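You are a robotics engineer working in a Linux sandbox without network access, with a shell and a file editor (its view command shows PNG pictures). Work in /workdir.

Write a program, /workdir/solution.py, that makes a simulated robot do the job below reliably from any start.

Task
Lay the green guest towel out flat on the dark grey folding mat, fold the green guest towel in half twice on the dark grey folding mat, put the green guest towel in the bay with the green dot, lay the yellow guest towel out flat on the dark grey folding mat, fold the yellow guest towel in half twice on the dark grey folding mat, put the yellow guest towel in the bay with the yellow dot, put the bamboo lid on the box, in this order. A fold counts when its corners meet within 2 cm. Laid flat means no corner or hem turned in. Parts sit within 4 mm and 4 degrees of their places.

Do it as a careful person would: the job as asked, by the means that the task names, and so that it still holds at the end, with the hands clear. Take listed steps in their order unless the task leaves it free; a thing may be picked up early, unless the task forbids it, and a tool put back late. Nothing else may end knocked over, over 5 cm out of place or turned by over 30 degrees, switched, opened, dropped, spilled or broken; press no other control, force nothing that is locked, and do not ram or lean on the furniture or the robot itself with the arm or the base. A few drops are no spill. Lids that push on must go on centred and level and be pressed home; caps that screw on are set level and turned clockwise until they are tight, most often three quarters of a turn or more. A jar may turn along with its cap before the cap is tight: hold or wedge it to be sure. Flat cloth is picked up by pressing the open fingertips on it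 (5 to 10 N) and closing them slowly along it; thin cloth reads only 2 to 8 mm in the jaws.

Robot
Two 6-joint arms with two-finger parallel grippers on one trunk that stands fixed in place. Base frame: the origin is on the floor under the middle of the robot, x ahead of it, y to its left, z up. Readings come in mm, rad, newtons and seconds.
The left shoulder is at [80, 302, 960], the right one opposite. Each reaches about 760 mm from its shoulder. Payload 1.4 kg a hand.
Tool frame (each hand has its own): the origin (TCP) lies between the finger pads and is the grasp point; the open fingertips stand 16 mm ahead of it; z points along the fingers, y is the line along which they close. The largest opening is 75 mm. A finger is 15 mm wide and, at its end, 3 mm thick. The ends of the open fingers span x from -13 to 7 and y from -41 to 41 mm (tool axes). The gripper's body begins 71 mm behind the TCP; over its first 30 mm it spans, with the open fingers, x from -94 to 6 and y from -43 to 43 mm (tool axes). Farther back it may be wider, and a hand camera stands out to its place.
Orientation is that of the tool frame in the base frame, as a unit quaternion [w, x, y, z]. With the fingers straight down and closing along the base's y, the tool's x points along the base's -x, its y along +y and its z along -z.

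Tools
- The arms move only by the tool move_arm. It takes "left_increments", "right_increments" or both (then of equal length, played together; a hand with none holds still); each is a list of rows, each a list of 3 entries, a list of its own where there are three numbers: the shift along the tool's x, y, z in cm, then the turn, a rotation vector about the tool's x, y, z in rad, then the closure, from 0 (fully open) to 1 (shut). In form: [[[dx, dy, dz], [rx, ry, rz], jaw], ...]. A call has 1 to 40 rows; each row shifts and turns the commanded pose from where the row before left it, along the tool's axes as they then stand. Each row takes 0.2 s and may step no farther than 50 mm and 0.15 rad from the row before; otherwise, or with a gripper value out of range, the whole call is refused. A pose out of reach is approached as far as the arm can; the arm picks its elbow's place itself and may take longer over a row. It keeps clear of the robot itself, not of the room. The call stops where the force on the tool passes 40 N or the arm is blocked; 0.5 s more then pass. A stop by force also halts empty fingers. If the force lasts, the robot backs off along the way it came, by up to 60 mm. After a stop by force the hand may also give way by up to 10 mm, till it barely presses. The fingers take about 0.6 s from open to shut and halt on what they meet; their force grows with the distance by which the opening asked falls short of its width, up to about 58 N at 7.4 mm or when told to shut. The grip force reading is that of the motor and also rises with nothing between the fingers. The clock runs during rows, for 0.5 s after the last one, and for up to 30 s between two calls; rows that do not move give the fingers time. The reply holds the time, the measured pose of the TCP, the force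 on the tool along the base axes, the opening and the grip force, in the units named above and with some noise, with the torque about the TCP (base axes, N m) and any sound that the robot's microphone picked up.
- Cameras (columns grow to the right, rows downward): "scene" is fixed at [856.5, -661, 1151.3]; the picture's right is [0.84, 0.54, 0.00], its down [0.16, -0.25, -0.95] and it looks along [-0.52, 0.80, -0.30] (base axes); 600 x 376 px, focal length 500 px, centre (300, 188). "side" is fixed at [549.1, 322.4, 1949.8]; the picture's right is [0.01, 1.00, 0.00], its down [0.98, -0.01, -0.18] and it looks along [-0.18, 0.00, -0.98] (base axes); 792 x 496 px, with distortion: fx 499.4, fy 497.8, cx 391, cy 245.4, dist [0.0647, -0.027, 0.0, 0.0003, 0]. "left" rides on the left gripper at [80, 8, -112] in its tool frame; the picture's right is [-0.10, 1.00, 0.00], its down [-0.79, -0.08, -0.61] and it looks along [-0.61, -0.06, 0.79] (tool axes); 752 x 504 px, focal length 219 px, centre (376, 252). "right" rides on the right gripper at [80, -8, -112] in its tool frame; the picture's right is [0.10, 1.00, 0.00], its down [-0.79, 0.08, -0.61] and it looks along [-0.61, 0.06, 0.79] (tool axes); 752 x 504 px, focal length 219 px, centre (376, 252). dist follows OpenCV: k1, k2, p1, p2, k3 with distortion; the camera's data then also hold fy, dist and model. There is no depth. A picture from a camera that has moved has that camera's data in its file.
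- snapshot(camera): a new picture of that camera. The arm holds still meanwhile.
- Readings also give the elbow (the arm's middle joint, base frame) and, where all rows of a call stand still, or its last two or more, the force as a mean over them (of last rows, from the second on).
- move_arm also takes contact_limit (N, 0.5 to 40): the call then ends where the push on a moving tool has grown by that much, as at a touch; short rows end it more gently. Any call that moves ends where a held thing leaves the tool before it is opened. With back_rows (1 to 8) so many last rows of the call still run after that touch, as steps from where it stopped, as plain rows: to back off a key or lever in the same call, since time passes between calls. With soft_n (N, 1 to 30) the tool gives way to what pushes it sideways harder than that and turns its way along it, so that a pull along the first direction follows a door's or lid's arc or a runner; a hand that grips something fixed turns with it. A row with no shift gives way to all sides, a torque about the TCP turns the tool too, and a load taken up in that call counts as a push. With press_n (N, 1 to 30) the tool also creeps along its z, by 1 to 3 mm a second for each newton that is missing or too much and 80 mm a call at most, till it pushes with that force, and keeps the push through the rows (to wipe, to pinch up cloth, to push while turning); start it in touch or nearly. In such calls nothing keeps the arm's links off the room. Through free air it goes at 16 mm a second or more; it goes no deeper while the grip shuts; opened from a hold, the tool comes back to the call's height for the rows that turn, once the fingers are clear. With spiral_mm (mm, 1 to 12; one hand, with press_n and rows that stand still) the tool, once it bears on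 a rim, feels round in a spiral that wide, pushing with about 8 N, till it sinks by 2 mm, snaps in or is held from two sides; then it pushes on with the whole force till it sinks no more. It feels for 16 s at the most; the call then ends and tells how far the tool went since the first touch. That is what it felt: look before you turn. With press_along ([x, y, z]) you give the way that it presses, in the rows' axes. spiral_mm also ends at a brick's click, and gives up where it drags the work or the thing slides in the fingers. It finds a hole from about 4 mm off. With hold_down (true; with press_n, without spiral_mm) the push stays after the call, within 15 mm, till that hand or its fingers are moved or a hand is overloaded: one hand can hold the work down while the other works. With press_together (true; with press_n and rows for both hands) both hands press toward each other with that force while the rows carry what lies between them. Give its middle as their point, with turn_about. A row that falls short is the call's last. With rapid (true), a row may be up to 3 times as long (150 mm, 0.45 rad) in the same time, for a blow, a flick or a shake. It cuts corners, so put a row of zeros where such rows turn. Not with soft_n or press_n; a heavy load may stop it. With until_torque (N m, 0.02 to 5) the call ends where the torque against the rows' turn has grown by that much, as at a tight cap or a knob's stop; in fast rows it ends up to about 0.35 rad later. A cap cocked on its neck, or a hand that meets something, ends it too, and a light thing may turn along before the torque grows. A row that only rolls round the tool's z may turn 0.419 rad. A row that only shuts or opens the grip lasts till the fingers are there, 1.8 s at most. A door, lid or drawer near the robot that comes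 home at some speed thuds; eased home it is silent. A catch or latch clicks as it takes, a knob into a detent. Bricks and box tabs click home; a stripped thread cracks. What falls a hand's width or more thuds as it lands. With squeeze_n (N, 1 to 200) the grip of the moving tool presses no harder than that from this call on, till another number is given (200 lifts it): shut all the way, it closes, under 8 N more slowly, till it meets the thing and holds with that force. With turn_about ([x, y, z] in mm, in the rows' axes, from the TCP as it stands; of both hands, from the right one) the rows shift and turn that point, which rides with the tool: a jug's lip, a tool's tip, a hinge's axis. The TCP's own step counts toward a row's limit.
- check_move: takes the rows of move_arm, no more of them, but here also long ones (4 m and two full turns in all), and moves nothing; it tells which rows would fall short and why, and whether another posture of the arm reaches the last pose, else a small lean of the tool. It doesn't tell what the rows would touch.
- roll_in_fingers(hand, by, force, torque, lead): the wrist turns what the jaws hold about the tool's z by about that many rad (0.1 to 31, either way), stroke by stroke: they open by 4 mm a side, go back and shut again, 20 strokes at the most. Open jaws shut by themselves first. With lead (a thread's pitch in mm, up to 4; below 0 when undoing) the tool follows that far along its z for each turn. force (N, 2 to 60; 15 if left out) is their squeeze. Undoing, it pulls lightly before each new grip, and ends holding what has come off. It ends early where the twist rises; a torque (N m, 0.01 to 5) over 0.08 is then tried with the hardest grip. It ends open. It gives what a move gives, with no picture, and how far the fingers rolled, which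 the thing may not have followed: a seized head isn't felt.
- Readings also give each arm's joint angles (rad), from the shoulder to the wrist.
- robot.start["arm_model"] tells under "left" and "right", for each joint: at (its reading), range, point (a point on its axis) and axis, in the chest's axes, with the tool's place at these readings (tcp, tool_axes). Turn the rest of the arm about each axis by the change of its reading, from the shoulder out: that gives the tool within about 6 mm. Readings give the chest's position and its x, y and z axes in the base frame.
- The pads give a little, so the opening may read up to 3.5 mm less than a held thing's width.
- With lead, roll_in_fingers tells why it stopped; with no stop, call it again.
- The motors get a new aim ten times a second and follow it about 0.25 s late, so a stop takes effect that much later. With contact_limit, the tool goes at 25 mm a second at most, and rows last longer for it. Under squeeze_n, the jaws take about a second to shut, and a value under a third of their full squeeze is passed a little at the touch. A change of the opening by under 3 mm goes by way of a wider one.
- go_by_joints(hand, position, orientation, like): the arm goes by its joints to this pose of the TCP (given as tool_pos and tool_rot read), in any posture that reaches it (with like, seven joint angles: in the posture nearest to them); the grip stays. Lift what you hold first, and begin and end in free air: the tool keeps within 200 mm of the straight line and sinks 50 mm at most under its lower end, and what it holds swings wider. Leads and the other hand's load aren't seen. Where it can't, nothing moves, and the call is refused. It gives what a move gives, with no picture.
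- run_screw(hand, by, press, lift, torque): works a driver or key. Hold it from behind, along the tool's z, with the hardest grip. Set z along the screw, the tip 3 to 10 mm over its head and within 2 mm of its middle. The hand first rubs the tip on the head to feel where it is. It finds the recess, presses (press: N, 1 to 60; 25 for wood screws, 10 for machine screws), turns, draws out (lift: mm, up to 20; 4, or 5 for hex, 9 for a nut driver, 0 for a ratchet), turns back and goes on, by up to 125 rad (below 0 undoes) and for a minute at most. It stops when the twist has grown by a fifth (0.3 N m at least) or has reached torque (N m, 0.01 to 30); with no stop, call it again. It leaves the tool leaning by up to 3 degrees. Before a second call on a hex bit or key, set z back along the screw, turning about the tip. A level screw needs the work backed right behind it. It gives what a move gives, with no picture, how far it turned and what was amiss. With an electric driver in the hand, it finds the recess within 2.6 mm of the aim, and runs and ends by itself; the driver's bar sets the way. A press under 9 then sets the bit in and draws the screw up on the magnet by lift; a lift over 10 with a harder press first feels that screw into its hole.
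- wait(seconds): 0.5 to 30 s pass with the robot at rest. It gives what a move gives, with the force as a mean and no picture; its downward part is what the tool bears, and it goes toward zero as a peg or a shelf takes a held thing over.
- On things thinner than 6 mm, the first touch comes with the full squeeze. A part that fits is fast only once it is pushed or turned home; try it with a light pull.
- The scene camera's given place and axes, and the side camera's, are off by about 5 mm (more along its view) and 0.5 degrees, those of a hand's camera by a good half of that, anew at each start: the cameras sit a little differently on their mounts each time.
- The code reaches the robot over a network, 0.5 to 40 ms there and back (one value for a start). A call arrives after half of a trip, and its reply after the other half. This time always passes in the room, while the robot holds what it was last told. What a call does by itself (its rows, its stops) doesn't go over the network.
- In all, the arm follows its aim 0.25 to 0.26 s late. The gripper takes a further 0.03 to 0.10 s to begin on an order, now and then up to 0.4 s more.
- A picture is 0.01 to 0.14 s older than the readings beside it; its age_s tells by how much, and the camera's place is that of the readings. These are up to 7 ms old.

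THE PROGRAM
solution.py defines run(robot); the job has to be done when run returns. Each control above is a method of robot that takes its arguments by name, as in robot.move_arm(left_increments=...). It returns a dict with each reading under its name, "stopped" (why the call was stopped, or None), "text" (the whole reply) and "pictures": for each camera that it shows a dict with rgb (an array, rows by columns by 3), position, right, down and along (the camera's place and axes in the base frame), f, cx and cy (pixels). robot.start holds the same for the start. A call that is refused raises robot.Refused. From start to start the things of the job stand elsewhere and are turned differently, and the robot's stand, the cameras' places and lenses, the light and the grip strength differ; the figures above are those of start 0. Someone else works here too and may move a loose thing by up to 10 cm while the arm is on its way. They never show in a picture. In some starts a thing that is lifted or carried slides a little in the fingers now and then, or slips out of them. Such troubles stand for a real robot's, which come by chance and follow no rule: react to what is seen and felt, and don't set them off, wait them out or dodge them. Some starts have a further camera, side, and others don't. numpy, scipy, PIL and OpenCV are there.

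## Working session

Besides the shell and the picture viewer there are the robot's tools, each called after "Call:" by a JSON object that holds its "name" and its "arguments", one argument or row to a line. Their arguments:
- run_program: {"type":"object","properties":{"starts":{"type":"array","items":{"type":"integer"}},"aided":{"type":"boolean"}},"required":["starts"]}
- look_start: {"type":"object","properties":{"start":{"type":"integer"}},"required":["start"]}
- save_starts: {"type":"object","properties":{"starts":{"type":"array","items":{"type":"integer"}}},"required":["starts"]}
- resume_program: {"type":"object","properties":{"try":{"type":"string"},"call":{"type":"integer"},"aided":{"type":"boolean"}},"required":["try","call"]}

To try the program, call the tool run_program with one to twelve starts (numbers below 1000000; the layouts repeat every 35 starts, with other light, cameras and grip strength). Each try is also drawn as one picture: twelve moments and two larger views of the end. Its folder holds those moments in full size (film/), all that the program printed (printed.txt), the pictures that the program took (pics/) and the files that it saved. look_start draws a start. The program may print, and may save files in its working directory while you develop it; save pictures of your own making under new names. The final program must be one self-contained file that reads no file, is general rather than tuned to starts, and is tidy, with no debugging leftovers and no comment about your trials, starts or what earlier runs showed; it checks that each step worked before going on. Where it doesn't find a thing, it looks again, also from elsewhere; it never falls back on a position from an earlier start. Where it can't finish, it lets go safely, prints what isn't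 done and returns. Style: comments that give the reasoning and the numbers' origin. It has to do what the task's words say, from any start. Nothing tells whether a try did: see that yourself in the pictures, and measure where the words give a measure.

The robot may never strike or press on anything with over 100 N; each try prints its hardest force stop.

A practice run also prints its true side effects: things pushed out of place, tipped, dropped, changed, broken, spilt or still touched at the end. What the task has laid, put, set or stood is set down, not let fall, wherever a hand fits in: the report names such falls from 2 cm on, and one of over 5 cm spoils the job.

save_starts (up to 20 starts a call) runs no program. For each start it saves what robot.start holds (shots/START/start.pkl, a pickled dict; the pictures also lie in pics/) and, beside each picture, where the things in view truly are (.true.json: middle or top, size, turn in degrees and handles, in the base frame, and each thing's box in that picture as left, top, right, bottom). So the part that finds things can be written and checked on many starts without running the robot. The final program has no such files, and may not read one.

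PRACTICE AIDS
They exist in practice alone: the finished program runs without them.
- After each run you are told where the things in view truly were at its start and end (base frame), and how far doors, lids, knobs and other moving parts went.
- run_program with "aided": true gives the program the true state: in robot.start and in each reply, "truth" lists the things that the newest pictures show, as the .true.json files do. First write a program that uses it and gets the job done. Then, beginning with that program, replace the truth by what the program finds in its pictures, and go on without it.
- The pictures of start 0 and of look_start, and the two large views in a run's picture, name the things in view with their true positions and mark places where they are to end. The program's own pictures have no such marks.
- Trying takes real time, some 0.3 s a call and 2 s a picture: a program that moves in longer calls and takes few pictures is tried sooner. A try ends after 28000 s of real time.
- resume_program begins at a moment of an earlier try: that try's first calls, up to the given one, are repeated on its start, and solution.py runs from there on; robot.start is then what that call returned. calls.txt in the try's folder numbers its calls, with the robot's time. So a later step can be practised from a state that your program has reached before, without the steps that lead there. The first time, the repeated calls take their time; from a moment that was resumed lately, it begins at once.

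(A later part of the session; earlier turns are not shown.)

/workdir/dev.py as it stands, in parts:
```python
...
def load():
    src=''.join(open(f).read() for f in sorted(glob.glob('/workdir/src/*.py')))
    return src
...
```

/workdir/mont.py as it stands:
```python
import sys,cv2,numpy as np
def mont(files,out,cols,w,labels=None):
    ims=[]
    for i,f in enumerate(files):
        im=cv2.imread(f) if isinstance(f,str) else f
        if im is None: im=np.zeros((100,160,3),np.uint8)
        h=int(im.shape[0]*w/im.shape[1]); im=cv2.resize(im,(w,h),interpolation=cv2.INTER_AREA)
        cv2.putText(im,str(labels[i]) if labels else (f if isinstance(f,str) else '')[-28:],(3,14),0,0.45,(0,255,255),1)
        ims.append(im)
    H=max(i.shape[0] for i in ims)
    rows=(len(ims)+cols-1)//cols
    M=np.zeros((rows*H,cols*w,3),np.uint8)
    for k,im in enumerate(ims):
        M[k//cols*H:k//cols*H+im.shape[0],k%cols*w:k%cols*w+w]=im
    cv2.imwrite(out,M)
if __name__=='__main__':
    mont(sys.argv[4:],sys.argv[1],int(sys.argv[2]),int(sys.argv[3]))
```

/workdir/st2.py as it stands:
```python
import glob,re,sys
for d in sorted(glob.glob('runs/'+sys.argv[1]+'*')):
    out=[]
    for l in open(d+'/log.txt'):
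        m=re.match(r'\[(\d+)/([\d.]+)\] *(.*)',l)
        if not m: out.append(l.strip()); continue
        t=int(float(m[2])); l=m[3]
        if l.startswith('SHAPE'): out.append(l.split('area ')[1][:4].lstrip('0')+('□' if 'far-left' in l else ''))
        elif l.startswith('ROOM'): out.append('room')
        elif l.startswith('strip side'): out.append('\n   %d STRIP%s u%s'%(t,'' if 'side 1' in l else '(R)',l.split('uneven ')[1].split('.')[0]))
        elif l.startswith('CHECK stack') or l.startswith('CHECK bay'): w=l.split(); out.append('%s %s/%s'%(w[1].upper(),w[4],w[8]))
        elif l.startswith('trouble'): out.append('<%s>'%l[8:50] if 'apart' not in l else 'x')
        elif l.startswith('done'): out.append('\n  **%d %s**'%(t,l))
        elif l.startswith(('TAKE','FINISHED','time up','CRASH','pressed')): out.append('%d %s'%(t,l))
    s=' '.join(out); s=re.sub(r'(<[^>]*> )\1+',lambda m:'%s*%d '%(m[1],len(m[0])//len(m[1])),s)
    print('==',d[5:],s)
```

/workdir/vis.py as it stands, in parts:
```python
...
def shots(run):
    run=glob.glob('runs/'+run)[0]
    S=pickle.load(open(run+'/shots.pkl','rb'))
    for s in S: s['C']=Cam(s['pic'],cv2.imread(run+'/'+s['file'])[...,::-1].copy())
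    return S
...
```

```bash
cd /workdir && python st2.py 065 | cut -c1-900; ls runs/ | tail -15
```

```text
== 065_start107 .47 room .47 1.02□ 1.06□ 
   156 STRIP u16 STACK 15/19 BAY 17/17 
  **222 done green** .25 .49 .78 .96 1.02□ 1.04□ 
   455 STRIP u18 STACK 18/19 BAY 31/29 x 533 TAKE OUT .40 .69 1.00□ 1.02□ 
   705 STRIP u12 STACK 12/16 BAY 22/22 x 776 TAKE OUT .47 <a move ended early: stopped in row 6 (righ> .46 1.04□ 1.06□ 
   922 STRIP u15 <the end of the strip is not wholly in the > 
   956 STRIP u17 STACK 15/20 BAY 18/18 
  **1026 done yellow** 1114 pressed -0.83 3.21 <a move ended early: stopped in row 2 (left> 1203 pressed -1.64 -3.66 1235 time up
== 065_start110 .44 room .44 1.05□ <the green towel was not found> *40 <the green towel is not folded and in its b> 548 FINISHED
== 065_start114 .46 room .46 1.05□ 
   129 STRIP u33 x 1.03□ 1.07□ 
   217 STRIP(R) u24 x 1.03□ 
   300 STRIP(R) u23 x 1.04□ 
   375 STRIP(R) u28 x 1.04□ 
   451 STRIP(R) u25 x 1.03□ 1.06□ 
   544 STRIP(R) u25 x 1.04□ 
   630 STRIP(R) u28 x 1.03□ 1.07□ 
   725 STRIP(R) u24 x 1.04□ 
   814 STRIP(R) u27 x 1.03□ 1.05□ 
   910 STRIP(R) u27 x 1.03□ 
   997 STRIP(R) u26 x 1033 time up
== 065_start116 .48 room .48 1.04□ 1.06□ <the green towel was not found> *40 <the green towel is not folded and in its b> 567 FINISHED
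== 065_start118 .47 room .47 .99□ 1.07□ 
   148 STRIP u17 STACK 20/20 x .67 .90□ .94□ .96□ .98□ .97□ .97□ 1.04□ 1.04□ 1.07□ 
   433 STRIP u13 STACK 14/14 BAY 28/28 x 498 TAKE OUT .58 .98□ 1.02□ 1.04□ 1.07□ 1.07□ 1.07□ 1.07□ 1.07□ 1.03□ 1.06□ 
   729 STRIP u17 STACK 23/22 x <a move ended early: stopped in row 9 (left> .31 .35 .37 <a move ended early: stopped in row 4 (left> .38 .46 .76 1.03□ 1.07□ 
   1037 STRIP u30 x 1.04□ 
   1122 STRIP u16 1145 time up
== 065_start121 .43 room .43 room .43 1.01□ 1.05□ 1.06□ 
   171 STRIP u19 x 1.05□ 
   244 STRIP u17 STACK 17/25 BAY 40/28 x 315 TAKE OUT .42 .37 .41 .34 .38 .89 .87 <the towel is not in the fingers> .87 .87 .94 .86 .76 .95 .92 .96□ <the green towel does not lie flat> .96□ .96□ .97□ .97□ .98□ .80 .81□ .81 1057 time up
== 065_start125 .45 room .45 room .45 .83 .76 1.04□ 1.07□ 1.07□ 
   238 STRIP u17 STACK 13/16 BAY 9/158 
  **311 done green** .29 .42 .55 1.01□ 1.05□ 1.07□ 
   487 STRIP u12 STACK 15/14 BAY 19/18 
  **562 done yellow** 644 pressed 0.65 -3.57 650 FINISHED
== 065_start127 .44 room .44 room .44 1.03 .99 1.06□ 
   226 STRIP u13 STACK 17/18 BAY 19/18 
  **290 done green** .27 .41 .90 1.02□ 1.03□ 
   458 STRIP u18 STACK 17/30 BAY 35/32 x 524 TAKE OUT .36 .84 .94□ .94□ .99□ .97□ 1.02□ .99□ 1.03□ 1.03□ 1.03□ 1.06□ 1.07□ 1.07□ 1.07□ <the yellow towel does not lie flat> 1.06□ 1.07□ 1.06□ 1.07□ 1.07□ 1.06□ 1.07□ 1.02□ 1.05□ 
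   953 STRIP(R) u14 STACK 13/15 BAY 17/16 
  **1021 done yellow** 1106 pressed 5.31 -2.53 1186 pressed -1.71 -3.97 1192 FINISHED
== 065_start131 .47 room .47 room .47 1.06□ 
   156 STRIP u18 STACK 21/22 x .49 .69 .96□ .99□ 1.01□ 1.01□ 1.02□ 1.02□ 1.03□ 1.04□ <no hand reaches an end of the strip> .54 .69 1.05□ 
   520 STRIP u13 STACK 17/19 BAY 23/22 x 590 TAKE OUT .55 .46 .66 1.03□ <no hand reaches an end of the strip> .54 .41 .62 .96 1.05□ <no hand reaches an end of the strip> .53 .68 .98□ 1.05□ 1.09□ 
   1108 STRIP u15 STACK 19/21 x .49 1168 time up
== 065_start134 .25 room <the towel is not in the fingers> .25 .41 .44 <a move ended early: out of reach> .39 .37 .33 .38 .59 <a move ended early: out of reach> .53 .75 <a move ended early: out of reach> 1.01□ 1.03□ 1.03□ 1.06□ <the green towel does not lie flat> 1.07□ 1.07□ 1.07□ 1.06□ 
   513 STRIP(R) u15 STACK 12/14 BAY 22/15 x 586 TAKE OUT .42 .51 .81□ .81□ .82□ .82□ .82□ 1.04□ 
   826 STRIP(R) u21 x 1.03□ 1.05□ 
   923 STRIP(R) u20 x 1.01 .99□ 1.03□ 1.02□ 1.07□ 1061 time up
== 065_start136 .43 room .43 .63 .72 1.03□ 
   213 STRIP u18 STACK 14/15 BAY 21/20 
  **273 done green** .27 .56 .61 .95□ .96□ .99□ .99□ .98□ 1.05□ 
   492 STRIP u15 STACK 16/18 BAY 34/32 x 558 TAKE OUT .50 .49 .55 .45 .41 .48 .48 .44 .47 .40 .99□ 1.06□ 1.06□ 
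   1001 STRIP u14 STACK 17/17 BAY 17/18 
  **1069 done yellow** 1069 time up
== 065_start138 .46 room .46 1.03□ 1.07□ 
   143 STRIP u16 STACK 12/11 BAY 16/16 
  **205 done green** .25 .63 .82 .99□ 1.03□ 1.06□ 
   396 STRIP u15 STACK 14/19 BAY 6/18 
  **468 done yellow** 552 pressed -1.47 -0.94 558 FINISHED
064_start81
064_start85
064_start86
065_start107
065_start110
065_start114
065_start116
065_start118
065_start121
065_start125
065_start127
065_start131
065_start134
065_start136
065_start138
```

```bash
cd /workdir && grep -n -m3 -B25 "was not found" runs/065_start110/log.txt | cut -c1-260 | head -60; echo ------; grep -n -m1 -B22 "was not found" runs/065_start116/log.txt | cut -c1-260; cat pix.py
```

```text
1-[80/21.1] LID #19 score 0.88 doubt 0.51
2-[80/21.1]    est-true [0.5, 0.7] 0.14 lid-box [1.0, -741.0] -1.0 z [740.0, 775.0] tilt 0 box [5.0, 360.0]
3-[82/21.1] mat [5.0, 3.0] 0.0 work [0.0, 45.0] 0 towel box [-1.8, 2.5] 0.15 lid [0.5, 0.7] 0.14 fits [234, 229, 148, 130, 185, 176, 99, 129, 207, 228]
4-[90/26.3] SHAPE 1 #23 green area 0.44 whole open 0.41 top 795 at [25, 70]
5-[96/29.3] ROOM #27 yellow area 0.48 depth 62.5
6-[147/43.8]    pinch 32.0 [('r', 7.0)]
7-[201/55.6] SHAPE 2 #42 green area 0.44 whole open 0.41 top 795 at [25, 70]
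8-[201/55.6]    choice 0.0 c2:34 c3:16
9-[238/70.2]    pinch 32.0 [('l', 2.1), ('r', 6.3)]
10-[264/77.8]    taut 225.46 251.32 -1.0
11-[289/89.0] SHAPE 3 #64 green area 1.05 whole open 0.98 top 749 far-left-near-right [254, 251, 258, 255] diag 363 358 at [-5, 12]
12-[319/101.6]    pinch 55.0 [('l', 4.9), ('r', 5.9)]
13-[322/101.6]    pinched: corners along closing line [-94, -107, 98, 89] miss [-2, 1] [-4, 0]
14:[392/119.5]    trouble the green towel was not found
15:[427/129.1]    trouble the green towel was not found
16:[463/139.8]    trouble the green towel was not found
------
1-[77/21.9] LID #19 score 1.07 doubt 0.52
2-[77/21.9]    est-true [0.6, 0.5] -0.31 lid-box [-5.0, -714.0] -4.0 z [740.0, 775.0] tilt 0 box [5.0, 360.0]
3-[78/21.9] mat [11.0, -9.0] 0.0 work [40.0, 105.0] 0 towel box [-1.3, 1.2] 0.03 lid [0.6, 0.5] -0.31 fits [223, 199, 93, 137, 174, 119, 69, 100, 156, 218]
4-[86/26.8] SHAPE 1 #23 green area 0.48 whole open 0.44 top 792 at [2, 61]
5-[92/29.6] ROOM #27 yellow area 0.48 depth 68.75
6-[120/40.2]    pinch 32.0 [('r', 0.0)]
7-[144/47.3]    pinch 41.0 [('r', 2.5)]
8-[223/59.0] SHAPE 2 #46 green area 0.48 whole open 0.44 top 792 at [2, 61]
9-[223/59.0]    choice 0.0 c2:33 c3:19
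10-[263/78.9] #55 L 2 [491, 48, 770] F [0.4, 0.1, 0.1] w 0.0 35.8 R 2 [371, -95, 775] F [0.5, 0.4, 0.9] w 2.2 57.0 stopped in row 2 (left hand): the held thing left the tool; the commanded pose is now the measured one
11-[265/79.8]    closing a move ended early: stopped in row 2 (left hand): the held thing left the tool; the commanded pose is now the measured one
12-[268/80.9]    pinch 32.0 [('l', 0.0), ('r', 2.2)]
13-[288/88.4]    pinch 41.0 [('l', 3.1)]
14-[306/94.5]    taut 209.44 235.61 -1.0
15-[331/105.2] SHAPE 3 #74 green area 1.04 whole open 0.98 top 753 far-left-near-right [253, 246, 260, 251] diag 360 354 at [-10, 15]
16-[348/115.0] SHAPE 4 #85 green area 1.06 whole open 1.0 top 750 far-left-near-right [252, 261, 260, 252] diag 363 362 at [-12, 18]
17-[379/128.0]    pinch 55.0 [('l', 5.0), ('r', 4.8)]
18-[382/128.0]    pinched: corners along closing line [-100, -102, 102, 89] miss [0, 0] [-1, -1]
19:[458/146.3]    trouble the green towel was not found
"""pix.py RUNDIR t0 t1 [cols]: raw pictures between two sim times"""
import sys,pickle,glob
from mont import mont
f=[];l=[]
for spec in sys.argv[2:]:
    r,a,b=spec.split(':'); d=glob.glob('runs/'+r)[0]
    for s in pickle.load(open(d+'/shots.pkl','rb')):
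        if float(a)<=s['r']['time']<=float(b): f.append(d+'/'+s['file']); l.append('%s %s t%.0f #%d'%(r,s['cam'],s['r']['time'],s['call']))
c=int(sys.argv[1]); mont(f,'view/a.png',c,1500//c,l)
```

```bash
cd /workdir && python pix.py 3 065_start110:100:120 065_start116:127:147 && python - <<'E'
import pickle,numpy as np
for r,a,b in(('110',85,135),('116',110,160)):
    for s in pickle.load(open(f'runs/065_start{r}/shots.pkl','rb')):
        if a<=s['r']['time']<=b:
            t=[x for x in s['truth'] if 'green guest' in x['name']][0]
            print(r,s['cam'],round(s['r']['time']),s['call'],np.array(t['own_corners']).astype(int).tolist(),np.round(s['r']['left_tool_pos']),np.round(s['r']['right_tool_pos']))
E
```

```text
110 left 89 63 [[293, 185, 743], [279, -71, 743], [535, -78, 745], [542, 174, 743]] [ 327.  167. 1050.] [ 325.  -84. 1050.]
110 right 89 64 [[293, 185, 743], [279, -71, 743], [535, -78, 745], [542, 174, 743]] [ 327.  167. 1050.] [ 325.  -84. 1050.]
110 left 94 69 [[293, 185, 743], [279, -71, 743], [535, -78, 745], [542, 174, 743]] [434. 158. 833.] [413. -47. 835.]
110 right 94 70 [[293, 185, 743], [279, -71, 743], [535, -78, 745], [542, 174, 743]] [434. 158. 833.] [413. -47. 835.]
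110 left 102 77 [[331, 189, 743], [304, -67, 743], [509, -82, 745], [514, 175, 744]] [431. 157. 768.] [409. -46. 769.]
110 right 102 78 [[330, 189, 743], [304, -67, 743], [509, -82, 745], [513, 175, 744]] [431. 157. 768.] [409. -46. 769.]
110 left 114 85 [[417, 197, 755], [419, -2, 747], [424, 0, 751], [425, 212, 787]] [424. 141. 907.] [424. -78. 911.]
110 right 114 86 [[416, 198, 756], [419, -2, 747], [424, 0, 751], [425, 214, 788]] [424. 141. 907.] [424. -78. 911.]
110 left 117 89 [[300, 242, 902], [350, 211, 769], [360, 212, 780], [300, 261, 934]] [ 340.  199. 1050.] [ 351.  -52. 1052.]
110 right 117 90 [[294, 233, 904], [389, 209, 774], [398, 210, 786], [296, 246, 933]] [ 340.  199. 1050.] [ 351.  -52. 1052.]
110 left 120 93 [[332, 297, 905], [379, 212, 782], [393, 215, 790], [339, 317, 935]] [ 353.  265. 1051.] [ 337.   13. 1053.]
110 right 120 94 [[332, 301, 905], [379, 212, 782], [393, 215, 790], [340, 318, 935]] [ 353.  265. 1051.] [ 337.   13. 1053.]
110 left 124 99 [[313, 281, 906], [365, 252, 771], [372, 251, 782], [317, 302, 938]] [ 338.  233. 1053.] [ 338.  -19. 1052.]
110 right 124 100 [[307, 282, 907], [373, 259, 772], [377, 252, 783], [315, 297, 937]] [ 338.  233. 1053.] [ 338.  -19. 1052.]
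110 left 126 103 [[279, 227, 907], [345, 247, 776], [348, 238, 792], [287, 243, 936]] [ 326.  181. 1052.] [ 338.  -67. 1054.]
110 right 126 104 [[279, 226, 907], [345, 246, 776], [348, 238, 792], [287, 244, 936]] [ 326.  181. 1052.] [ 338.  -67. 1054.]
110 left 129 107 [[314, 22, 907], [383, -45, 772], [385, -45, 784], [330, 41, 935]] [ 339.  -21. 1054.] [ 327. -273. 1050.]
110 right 129 108 [[325, 34, 905], [381, 22, 768], [376, 20, 781], [339, 49, 934]] [ 339.  -21. 1054.] [ 327. -273. 1050.]
110 left 135 113 [[304, 267, 905], [374, 211, 773], [370, 212, 783], [319, 295, 932]] [ 339.  233. 1050.] [ 338.  -19. 1056.]
110 right 135 114 [[305, 273, 904], [374, 211, 773], [371, 212, 783], [319, 301, 934]] [ 339.  233. 1050.] [ 338.  -19. 1056.]
116 left 115 84 [[271, 90, 743], [264, -168, 743], [515, -176, 743], [529, 77, 744]] [ 300.   77. 1052.] [ 302. -172. 1049.]
116 right 115 85 [[271, 90, 743], [264, -168, 743], [515, -176, 743], [529, 77, 744]] [ 300.   77. 1052.] [ 302. -172. 1049.]
116 left 120 90 [[271, 90, 743], [264, -168, 743], [515, -176, 743], [529, 77, 744]] [410.  59. 835.] [ 390. -151.  831.]
116 right 120 91 [[271, 90, 743], [264, -168, 743], [515, -176, 743], [529, 77, 744]] [410.  59. 835.] [ 390. -151.  831.]
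116 left 128 98 [[309, 91, 743], [295, -166, 743], [499, -176, 743], [498, 82, 744]] [410.  57. 769.] [ 390. -152.  768.]
116 right 128 99 [[309, 91, 743], [295, -166, 743], [499, -176, 743], [498, 82, 744]] [410.  57. 769.] [ 390. -152.  768.]
116 left 141 106 [[414, 118, 756], [430, -79, 744], [469, -68, 743], [411, 123, 784]] [436.  78. 908.] [ 435. -142.  905.]
116 right 141 107 [[414, 118, 756], [430, -79, 744], [469, -68, 743], [411, 123, 784]] [436.  78. 908.] [ 435. -142.  905.]
116 left 144 110 [[280, 160, 906], [348, 102, 755], [372, 111, 764], [285, 179, 937]] [ 342.  105. 1048.] [ 354. -146. 1048.]
116 right 144 111 [[266, 151, 911], [359, 108, 753], [385, 109, 765], [272, 166, 941]] [ 342.  105. 1048.] [ 354. -146. 1048.]
116 left 146 114 [[309, 217, 911], [364, 106, 770], [391, 111, 775], [327, 244, 940]] [ 354.  170. 1052.] [ 340.  -83. 1049.]
116 right 146 115 [[311, 226, 911], [364, 107, 769], [391, 112, 775], [327, 244, 940]] [ 354.  170. 1052.] [ 340.  -83. 1049.]
116 left 151 120 [[295, 166, 910], [391, 155, 792], [409, 176, 782], [289, 193, 942]] [ 342.  138. 1052.] [ 342. -114. 1050.]
116 right 151 121 [[286, 179, 912], [391, 155, 791], [408, 175, 779], [290, 198, 941]] [ 342.  138. 1052.] [ 342. -114. 1050.]
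116 left 153 124 [[216, 20, 957], [259, 150, 749], [253, 157, 762], [198, 56, 973]] [ 270.   74. 1052.] [ 285. -171. 1050.]
116 right 153 125 [[233, 22, 952], [266, 148, 749], [266, 162, 762], [202, 53, 973]] [ 270.   74. 1052.] [ 285. -171. 1050.]
116 left 156 128 [[233, -94, 917], [311, -39, 751], [323, -48, 760], [230, -67, 945]] [ 269. -108. 1057.] [ 274. -380. 1049.]
116 right 156 129 [[236, -102, 919], [331, -54, 751], [347, -56, 762], [229, -69, 945]] [ 269. -108. 1057.] [ 274. -380. 1049.]
```

View /workdir/view/a.png

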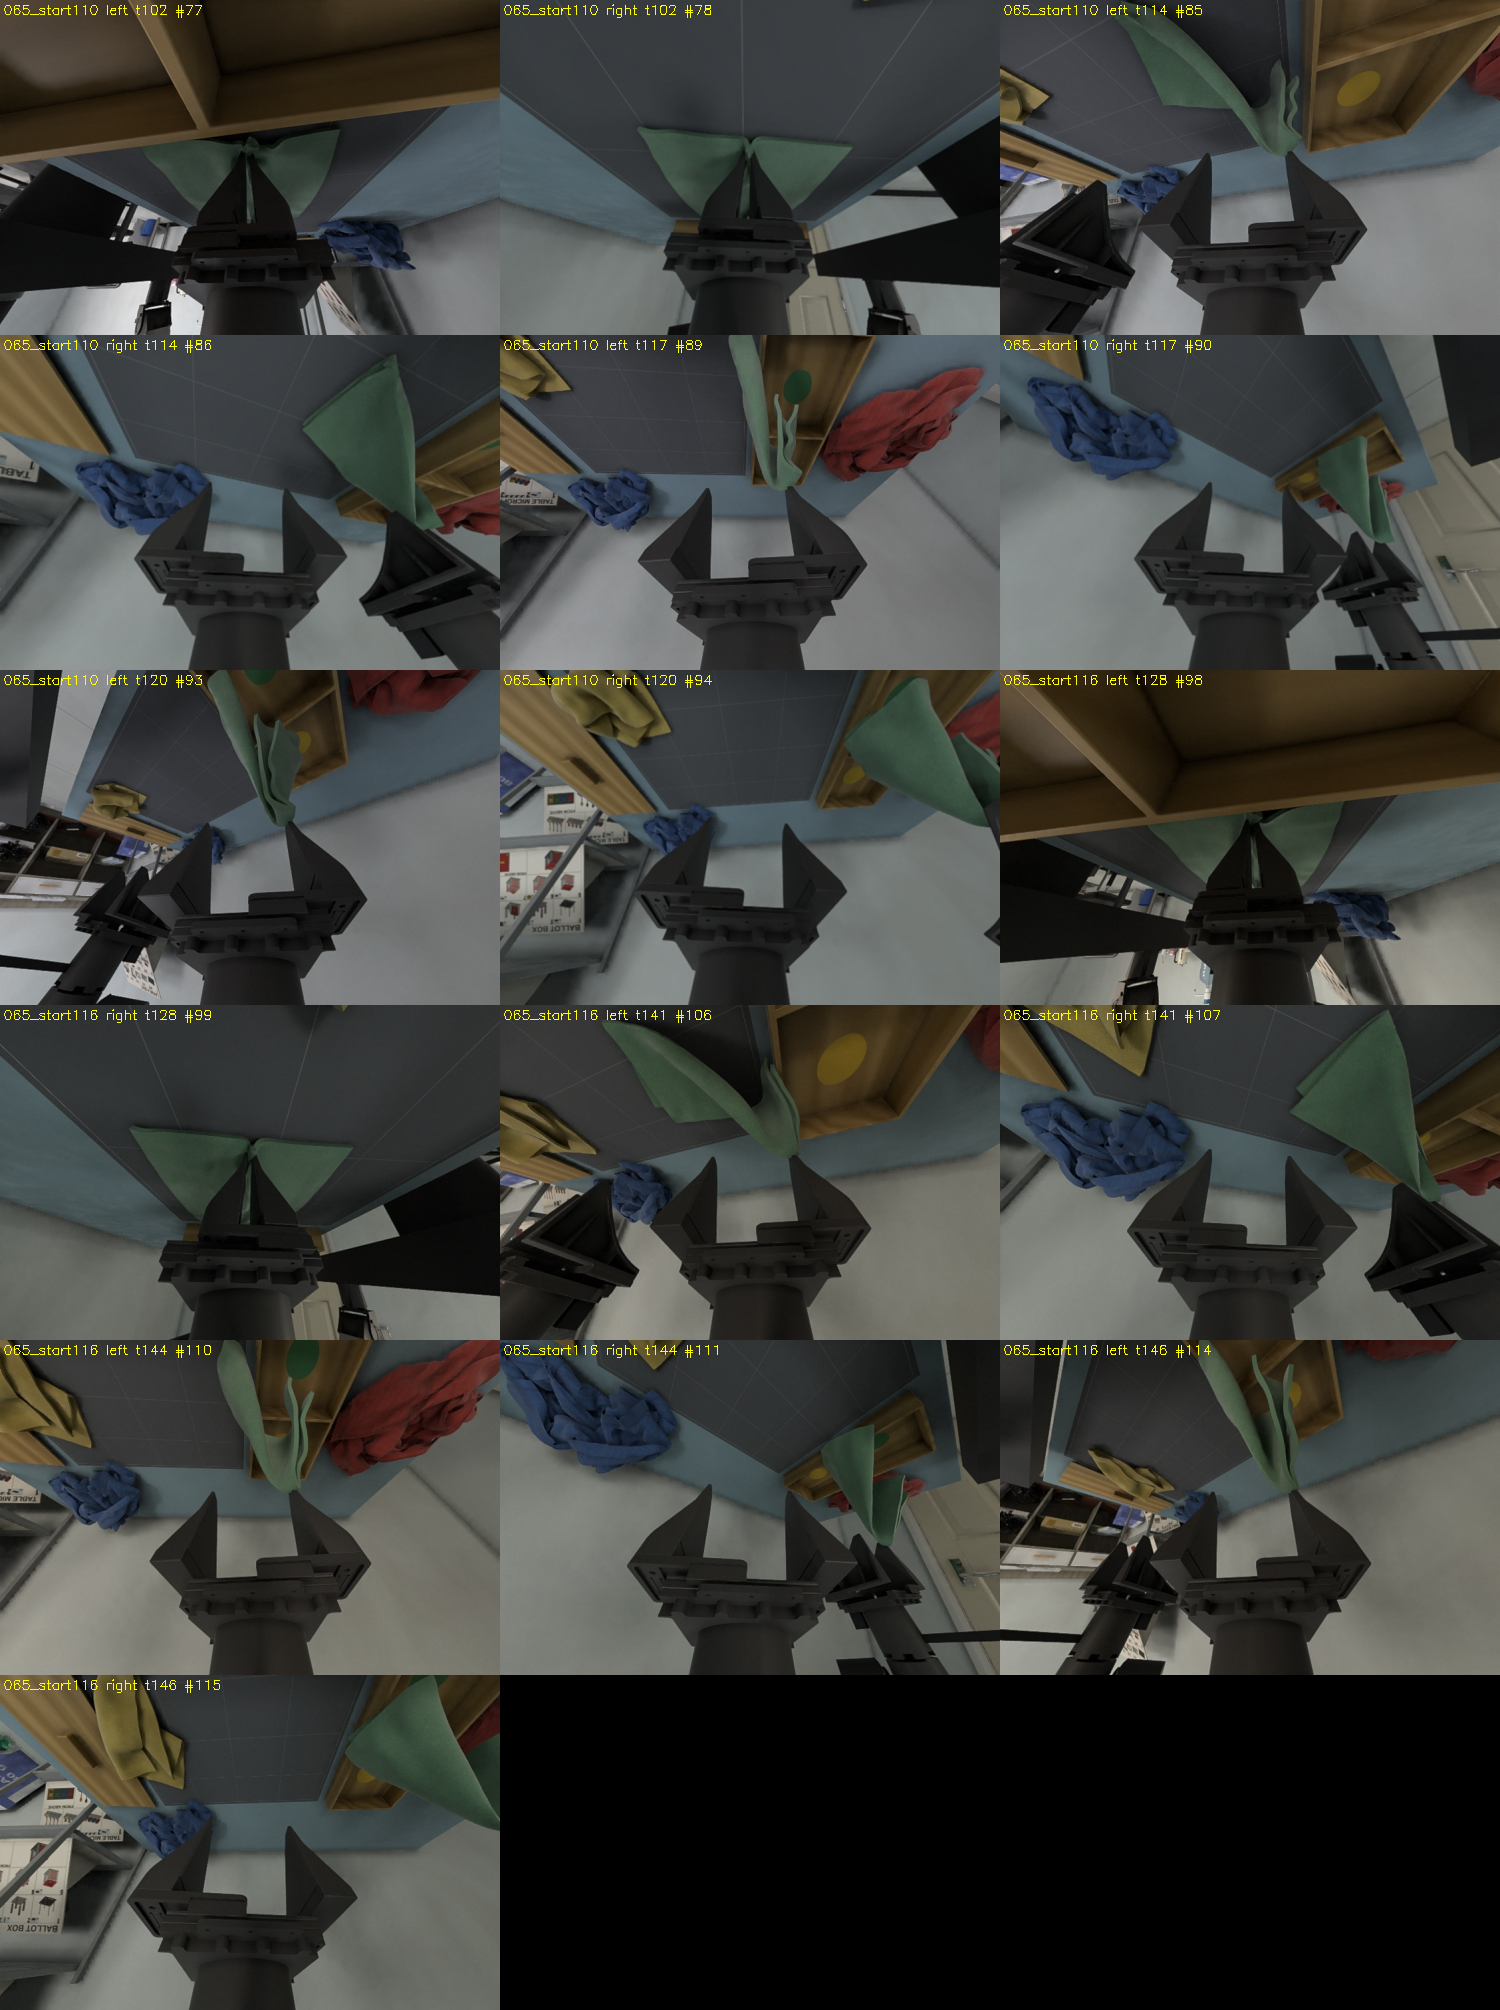

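```bash
cd /workdir && grep -c "clings" runs/*/log.txt | grep -v ":0" ; echo; grep -h -B6 -A8 "clings" runs/06*/log.txt runs/05[5-9]*/log.txt | cut -c1-220 | head -120; grep -c FOLD1 runs/06*/log.txt | awk -F: '{s+=$2} END{print s}'
```

```text
runs/028_start24/log.txt:1
runs/031_start11/log.txt:1
runs/031_start24/log.txt:1
runs/031_start5/log.txt:1
runs/061_start10/log.txt:2
runs/061_start17/log.txt:2
runs/061_start21/log.txt:4
runs/061_start26/log.txt:1
runs/061_start4/log.txt:3
runs/061_start6/log.txt:1
runs/061_start8/log.txt:1
runs/062_start80/log.txt:1
runs/062_start82/log.txt:2

[609/207.3] STOWED #156 off bay (e,n) [-3.2, -5.4] box moved [-0.9, 3.6]
[618/211.4]    work [40.0, 95.0]
[630/216.6] SHAPE 4 #170 yellow area 0.47 PART open 0.47 top 785 at [-29, -231]
[630/216.6]    choice 0.21 c3:33 h2:43
[678/232.2]    pinch  ('l', 7.5, 12.0) ('r', 3.9, 56.6)
[709/239.2]    taut 117.94 152.06 -1.0
[754/252.8]    trouble the towel clings to the right hand
[771/265.6] SHAPE 5 #204 yellow area 0.91 whole open 0.87 top 771 at [58, 13]
[771/265.6]    choice 0.49 c1:9 c0:34
[793/276.2] #212 L 8 [364, 102, 764] F [-0.9, 0.4, 7.7] w 9.4 1.3 R 8 [390, -101, 757] F [-2.4, -2.0, 10.5] w 9.4 0.5 stopped in row 5 (right hand): the held thing left the tool; the commanded pose is now the measured on
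[797/277.4]    closing a move ended early: stopped in row 5 (right hand): the held thing left the tool; the commanded pose is now the measured one
[808/280.1]    pinch  ('l', 3.8, 59.3) ('r', 4.5, 36.1)
[832/285.5]    taut 207.32 235.93 1.0
[864/294.9] SHAPE 6 #227 yellow area 0.99 whole open 0.95 top 762 far-left-near-right [257, 235, 243, 247] diag 356 339 at [4, 7]
[886/305.7] SHAPE 7 #238 yellow area 1.04 whole open 1.0 top 749 far-left-near-right [254, 259, 254, 251] diag 360 361 at [-2, 12]
--
[1257/444.4]    work [40.0, 105.0]
[1263/446.6] SHAPE 8 #336 yellow area 0.40 whole open 0.39 top 788 at [-29, 13]
[1263/446.6]    choice 0.1 c2:31 h1:90
[1263/446.6]    choice 0.09 c1:54 h3:18
[1301/457.5]    pinch  ('l', 8.3, 45.5) ('r', 4.4, 36.6)
[1331/462.8]    taut 138.89 172.29 -1.0
[1377/475.6]    trouble the towel clings to the right hand
[1395/490.3] SHAPE 9 #374 yellow area 0.60 PART open 0.57 top 779 at [81, 32]
[1395/490.3]    choice 0.25 c3:33 h2:48
[1436/505.8]    pinch  ('l', 3.9, 43.1) ('r', 4.3, 48.3)
[1458/512.2]    taut 185.32 214.72 1.0
[1486/522.7] SHAPE 10 #394 yellow area 1.00 whole open 0.96 top 757 far-left-near-right [255, 250, 242, 243] diag 343 357 at [-46, -27]
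[1502/533.7] SHAPE 11 #406 yellow area 1.03 whole open 0.99 top 747 far-left-near-right [253, 251, 254, 257] diag 359 359 at [-50, -30]
[1532/549.2]    pinch  ('l', 4.3, 60.0) ('r', 4.3, 59.9)
[1535/549.2]    pinched: corners along closing line [100, 100, -103, -102] miss [0, 1] [1, -1]
--
[133/46.7] SHAPE 1 #45 green area 0.44 PART open 0.42 top 794 at [29, 67]
[133/46.7]    choice 0.22 c2:34 h3:58
[142/52.6] #51 L 5 [507, 154, 763] F [1.5, -0.3, 0.1] w 54.9 0.0 R 5 [403, 33, 764] F [-0.6, -0.8, 0.3] w 54.9 0.0 stopped in row 4 (right hand): the force on the tool passed its limit at 40 N (the readings are from afte
[144/53.5]    touch a move ended early: stopped in row 4 (right hand): the force on the tool passed its limit at 40 N (the readings are from after the stop); the commanded pose is now the measured one
[187/64.7]    pinch  ('l', 4.4, 59.8) ('r', 4.4, 55.5)
[206/69.7]    taut 154.95 177.81 -1.0
[241/83.8]    trouble the towel clings to the right hand
[255/95.8] SHAPE 2 #82 green area 0.69 whole open 0.66 top 788 at [50, 9]
[255/95.8]    choice 0.15 c2:37 h1:31
[259/99.4] #85 L 12 [527, 51, 851] F [-2.2, 1.8, 0.4] w 56.8 0.0 R 12 [398, 4, 870] F [0.5, 0.0, 0.4] w 57.0 0.0 left hand out of reach, approached as far as the arm can: row 10 (row 10: the arm would meet the other arm;
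[260/100.8]    pinch  ('l', 54.7, 0.0) ('r', 54.7, 0.0)
[260/100.8]    trouble a move ended early: out of reach
[273/107.5]    trouble the towel clings to the right hand
[288/119.9] SHAPE 3 #107 green area 0.69 whole open 0.66 top 788 at [50, 9]
[288/119.9]    choice 0.2 c2:36 h3:28
[345/136.2]    pinch  ('l', 8.2, 21.0) ('r', 8.7, 7.5)
[367/141.0]    taut 137.39 170.09 -1.0
[413/153.6] SHAPE 4 #130 green area 0.38 whole open 0.66 top 783 at [86, -7]
[413/153.6]    choice 0.57 c3:63 c1:64
[457/168.0]    pinch  ('l', 4.2, 58.9) ('r', 3.4, 58.9)
[478/172.2]    taut 164.57 197.97 1.0
--
[353/105.0]    pinch  ('l', 3.2, 47.1) ('r', 8.4, 49.4)
[380/111.0]    taut 149.46 183.67 1.0
[422/121.2] SHAPE 4 #91 green area 0.56 whole open 0.53 top 792 at [-51, -38]
[422/121.2]    choice 0.16 c3:26 h0:75
[447/131.3]    pinch  ('l', 4.1, 43.3) ('r', 4.5, 40.9)
[470/137.3]    taut 145.65 181.88 -1.0
[513/150.6]    trouble the towel clings to the right hand
[535/165.0] SHAPE 5 #128 green area 0.91 PART open 0.86 top 765 at [43, 21]
[535/165.0]    choice 0.63 c2:31 c3:38
[562/177.0]    pinch  ('l', 3.9, 54.1) ('r', 3.6, 53.9)
[590/184.7]    taut 211.5 235.66 -1.0
[622/196.1] SHAPE 6 #148 green area 1.04 whole open 0.97 top 752 at [9, 3]
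[622/196.1]    choice 0.79 c1:32 c2:30
[628/196.1]    refused 26.8
[632/196.1]    refused 50.12
--
[694/196.1]    refused 95.05
[694/196.1]    choice 0.46 c1:32 h2:70
[745/227.4]    pinch  ('l', 3.4, 54.3) ('r', 3.4, 54.1)
[777/233.9]    taut 146.19 182.92 1.0
[810/243.9] SHAPE 7 #236 green area 0.99 whole open 0.95 top 765 far-left-near-right [259, 250, 229, 257] diag 344 359 at [-22, -18]
[833/255.5] SHAPE 8 #248 green area 1.07 whole open 1.0 top 747 far-left-near-right [259, 257, 257, 258] diag 367 363 at [-28, -25]
[862/270.1]    trouble the towel clings to the right hand
[878/282.7] SHAPE 9 #276 green area 1.05 whole open 0.99 top 750 far-left-near-right [260, 261, 251, 256] diag 364 364 at [0, 0]
[929/301.4]    pinch  ('l', 5.7, 22.9) ('r', 7.8, 6.7)
[932/301.4]    pinched: corners along closing line [99, -108, -103, 99] miss [-1, 2] [-1, 0]
[970/313.9] FOLD1 #300 green size [131.3, 257.5] filled 1.01 area 0.546 yaw 0
[970/313.9] VARIANT low
[991/323.5]    pinch 56.0 ('r', 5.7, 37.9)
[1003/326.0]    top      tip [1, -32, 78] lean 0.32 e [113, 106, 9, -7] n [38, 46, 24, 23] z [6, 7, 115, 94] seen-true [3.0, 1.0] seen-end [39.0, 48.0]
[1013/328.8]    end right way 1 flap 36.11 moved 197.81 z 27.62
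--
[1976/650.0] SHAPE 20 #570 yellow area 0.91 PART open 0.87 top 765 at [-33, 14]
[1976/650.0]    choice 0.32 c2:33 h1:60
[1993/657.4] #576 L 8 [465, 30, 767] F [-0.7, 0.2, 9.0] w 7.6 0.7 R 8 [489, -103, 762] F [0.4, 0.5, 7.2] w 7.9 9.0 stopped in row 5 (left hand): the held thing left the tool; the commanded pose is now the measured one
[2001/659.1]    closing a move ended early: stopped in row 5 (left hand): the held thing left the tool; the commanded pose is now the measured one
[2018/661.7]    pinch  ('l', 3.4, 44.3) ('r', 4.2, 53.9)
[2038/666.7]    taut 143.96 177.09 -1.0
[2080/679.3]    trouble the towel clings to the right hand
[2097/691.7] SHAPE 21 #605 yellow area 0.72 whole open 0.69 top 778 at [65, 9]
[2097/691.7]    choice 0.73 c2:38 h3:55
[2101/691.7]    refused 14.99
[2141/711.1] #617 L 8 [581, -101, 762] F [-1.7, 1.2, 9.9] w 6.7 16.7 R 8 [415, -87, 756] F [-1.7, -0.9, 10.0] w 9.0 0.7 stopped in row 5 (right hand): the held thing left the tool; the commanded pose is now the measured 
[2160/716.8]    closing a move ended early: stopped in row 5 (right hand): the held thing left the tool; the commanded pose is now the measured one
[2172/719.5]    pinch  ('l', 6.7, 16.7) ('r', 4.4, 34.2)
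[2198/726.4]    taut 175.49 198.28 -1.0
[2242/739.9] SHAPE 22 #635 yellow area 0.84 whole open 0.81 top 775 far-left-near-right [240, 203, 248, 219] diag 291 351 at [53, 0]
[2266/753.3]    trouble the towel clings to the right hand
[2281/767.4] SHAPE 23 #665 yellow area 1.05 PART open 1.0 top 748 at [88, 18]
[2281/767.4]    choice 0.4 c3:34 c2:33
[2303/778.5]    pinch  ('l', 4.7, 35.2) ('r', 4.1, 54.3)
[2320/783.3]    taut 182.88 212.17 -1.0
[2353/795.0] SHAPE 24 #688 yellow area 0.92 PART open 0.89 top 776 at [16, 10]
[2353/795.0]    choice 0.38 c0:32 h1:74
[2372/805.0]    pinch  ('l', 4.1, 52.9) ('r', 0.0, 41.4)
[2372/805.0]    trouble the towel is not in the fingers
--
[801/295.2]    pinch  ('l', 1.2, 30.9) ('r', 4.3, 50.0)
[801/295.2]    trouble the towel is not in the fingers
[815/301.3] SHAPE 7 #235 green area 0.73 whole open 0.68 top 769 at [2, 26]
[815/301.3]    choice 0.33 c1:31 h0:93
[844/314.1]    pinch  ('l', 3.9, 46.3) ('r', 5.9, 32.7)
[879/321.2]    taut 143.47 181.29 -1.0
[933/335.1]    trouble the towel clings to the right hand
[950/347.7] SHAPE 8 #270 green area 0.64 whole open 0.59 top 781 at [50, -42]
[950/347.7]    choice 0.48 c1:36 c2:32
194
```

```bash
cd /workdir && sed -n 1,200p runs/065_start110/calls.txt | sed -n 66,90p | cut -c1-250; ls runs/065_start110 | head -30; ls runs/065_start110/film
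```

```text
66 90.1 s check_move
67 90.2 s check_move
68 93.7 s move_arm
69 93.7 s snapshot
70 93.9 s snapshot
71 95.0 s move_arm
72 95.7 s move_arm
73 96.4 s move_arm
74 97.5 s move_arm
75 100.7 s move_arm
76 101.6 s move_arm
77 101.6 s snapshot
78 101.9 s snapshot
79 107.7 s move_arm
80 108.8 s move_arm
81 110.0 s move_arm
82 111.1 s move_arm
83 111.2 s check_move
84 114.3 s move_arm
85 114.4 s snapshot
86 114.6 s snapshot
87 115.0 s check_move
88 116.6 s move_arm
89 116.6 s snapshot
90 116.8 s snapshot
calls.txt
film
film.png
log.txt
pics
printed.txt
s001__left.png
s002__right.png
s003__left.png
s004__right.png
s005__left.png
s006__right.png
s007__left.png
s008__right.png
s009__left.png
s010__right.png
s011__left.png
s012__right.png
s013__left.png
s014__right.png
s015__left.png
s016__right.png
s017__right.png
s018__left.png
s019__right.png
s020__left.png
s021__right.png
s022__left.png
s023__right.png
s024__left.png
00_0s.png
01_27s.png
02_57s.png
03_89s.png
04_114s.png
05_145s.png
06_195s.png
07_242s.png
08_300s.png
09_369s.png
10_456s.png
11_549s.png
```

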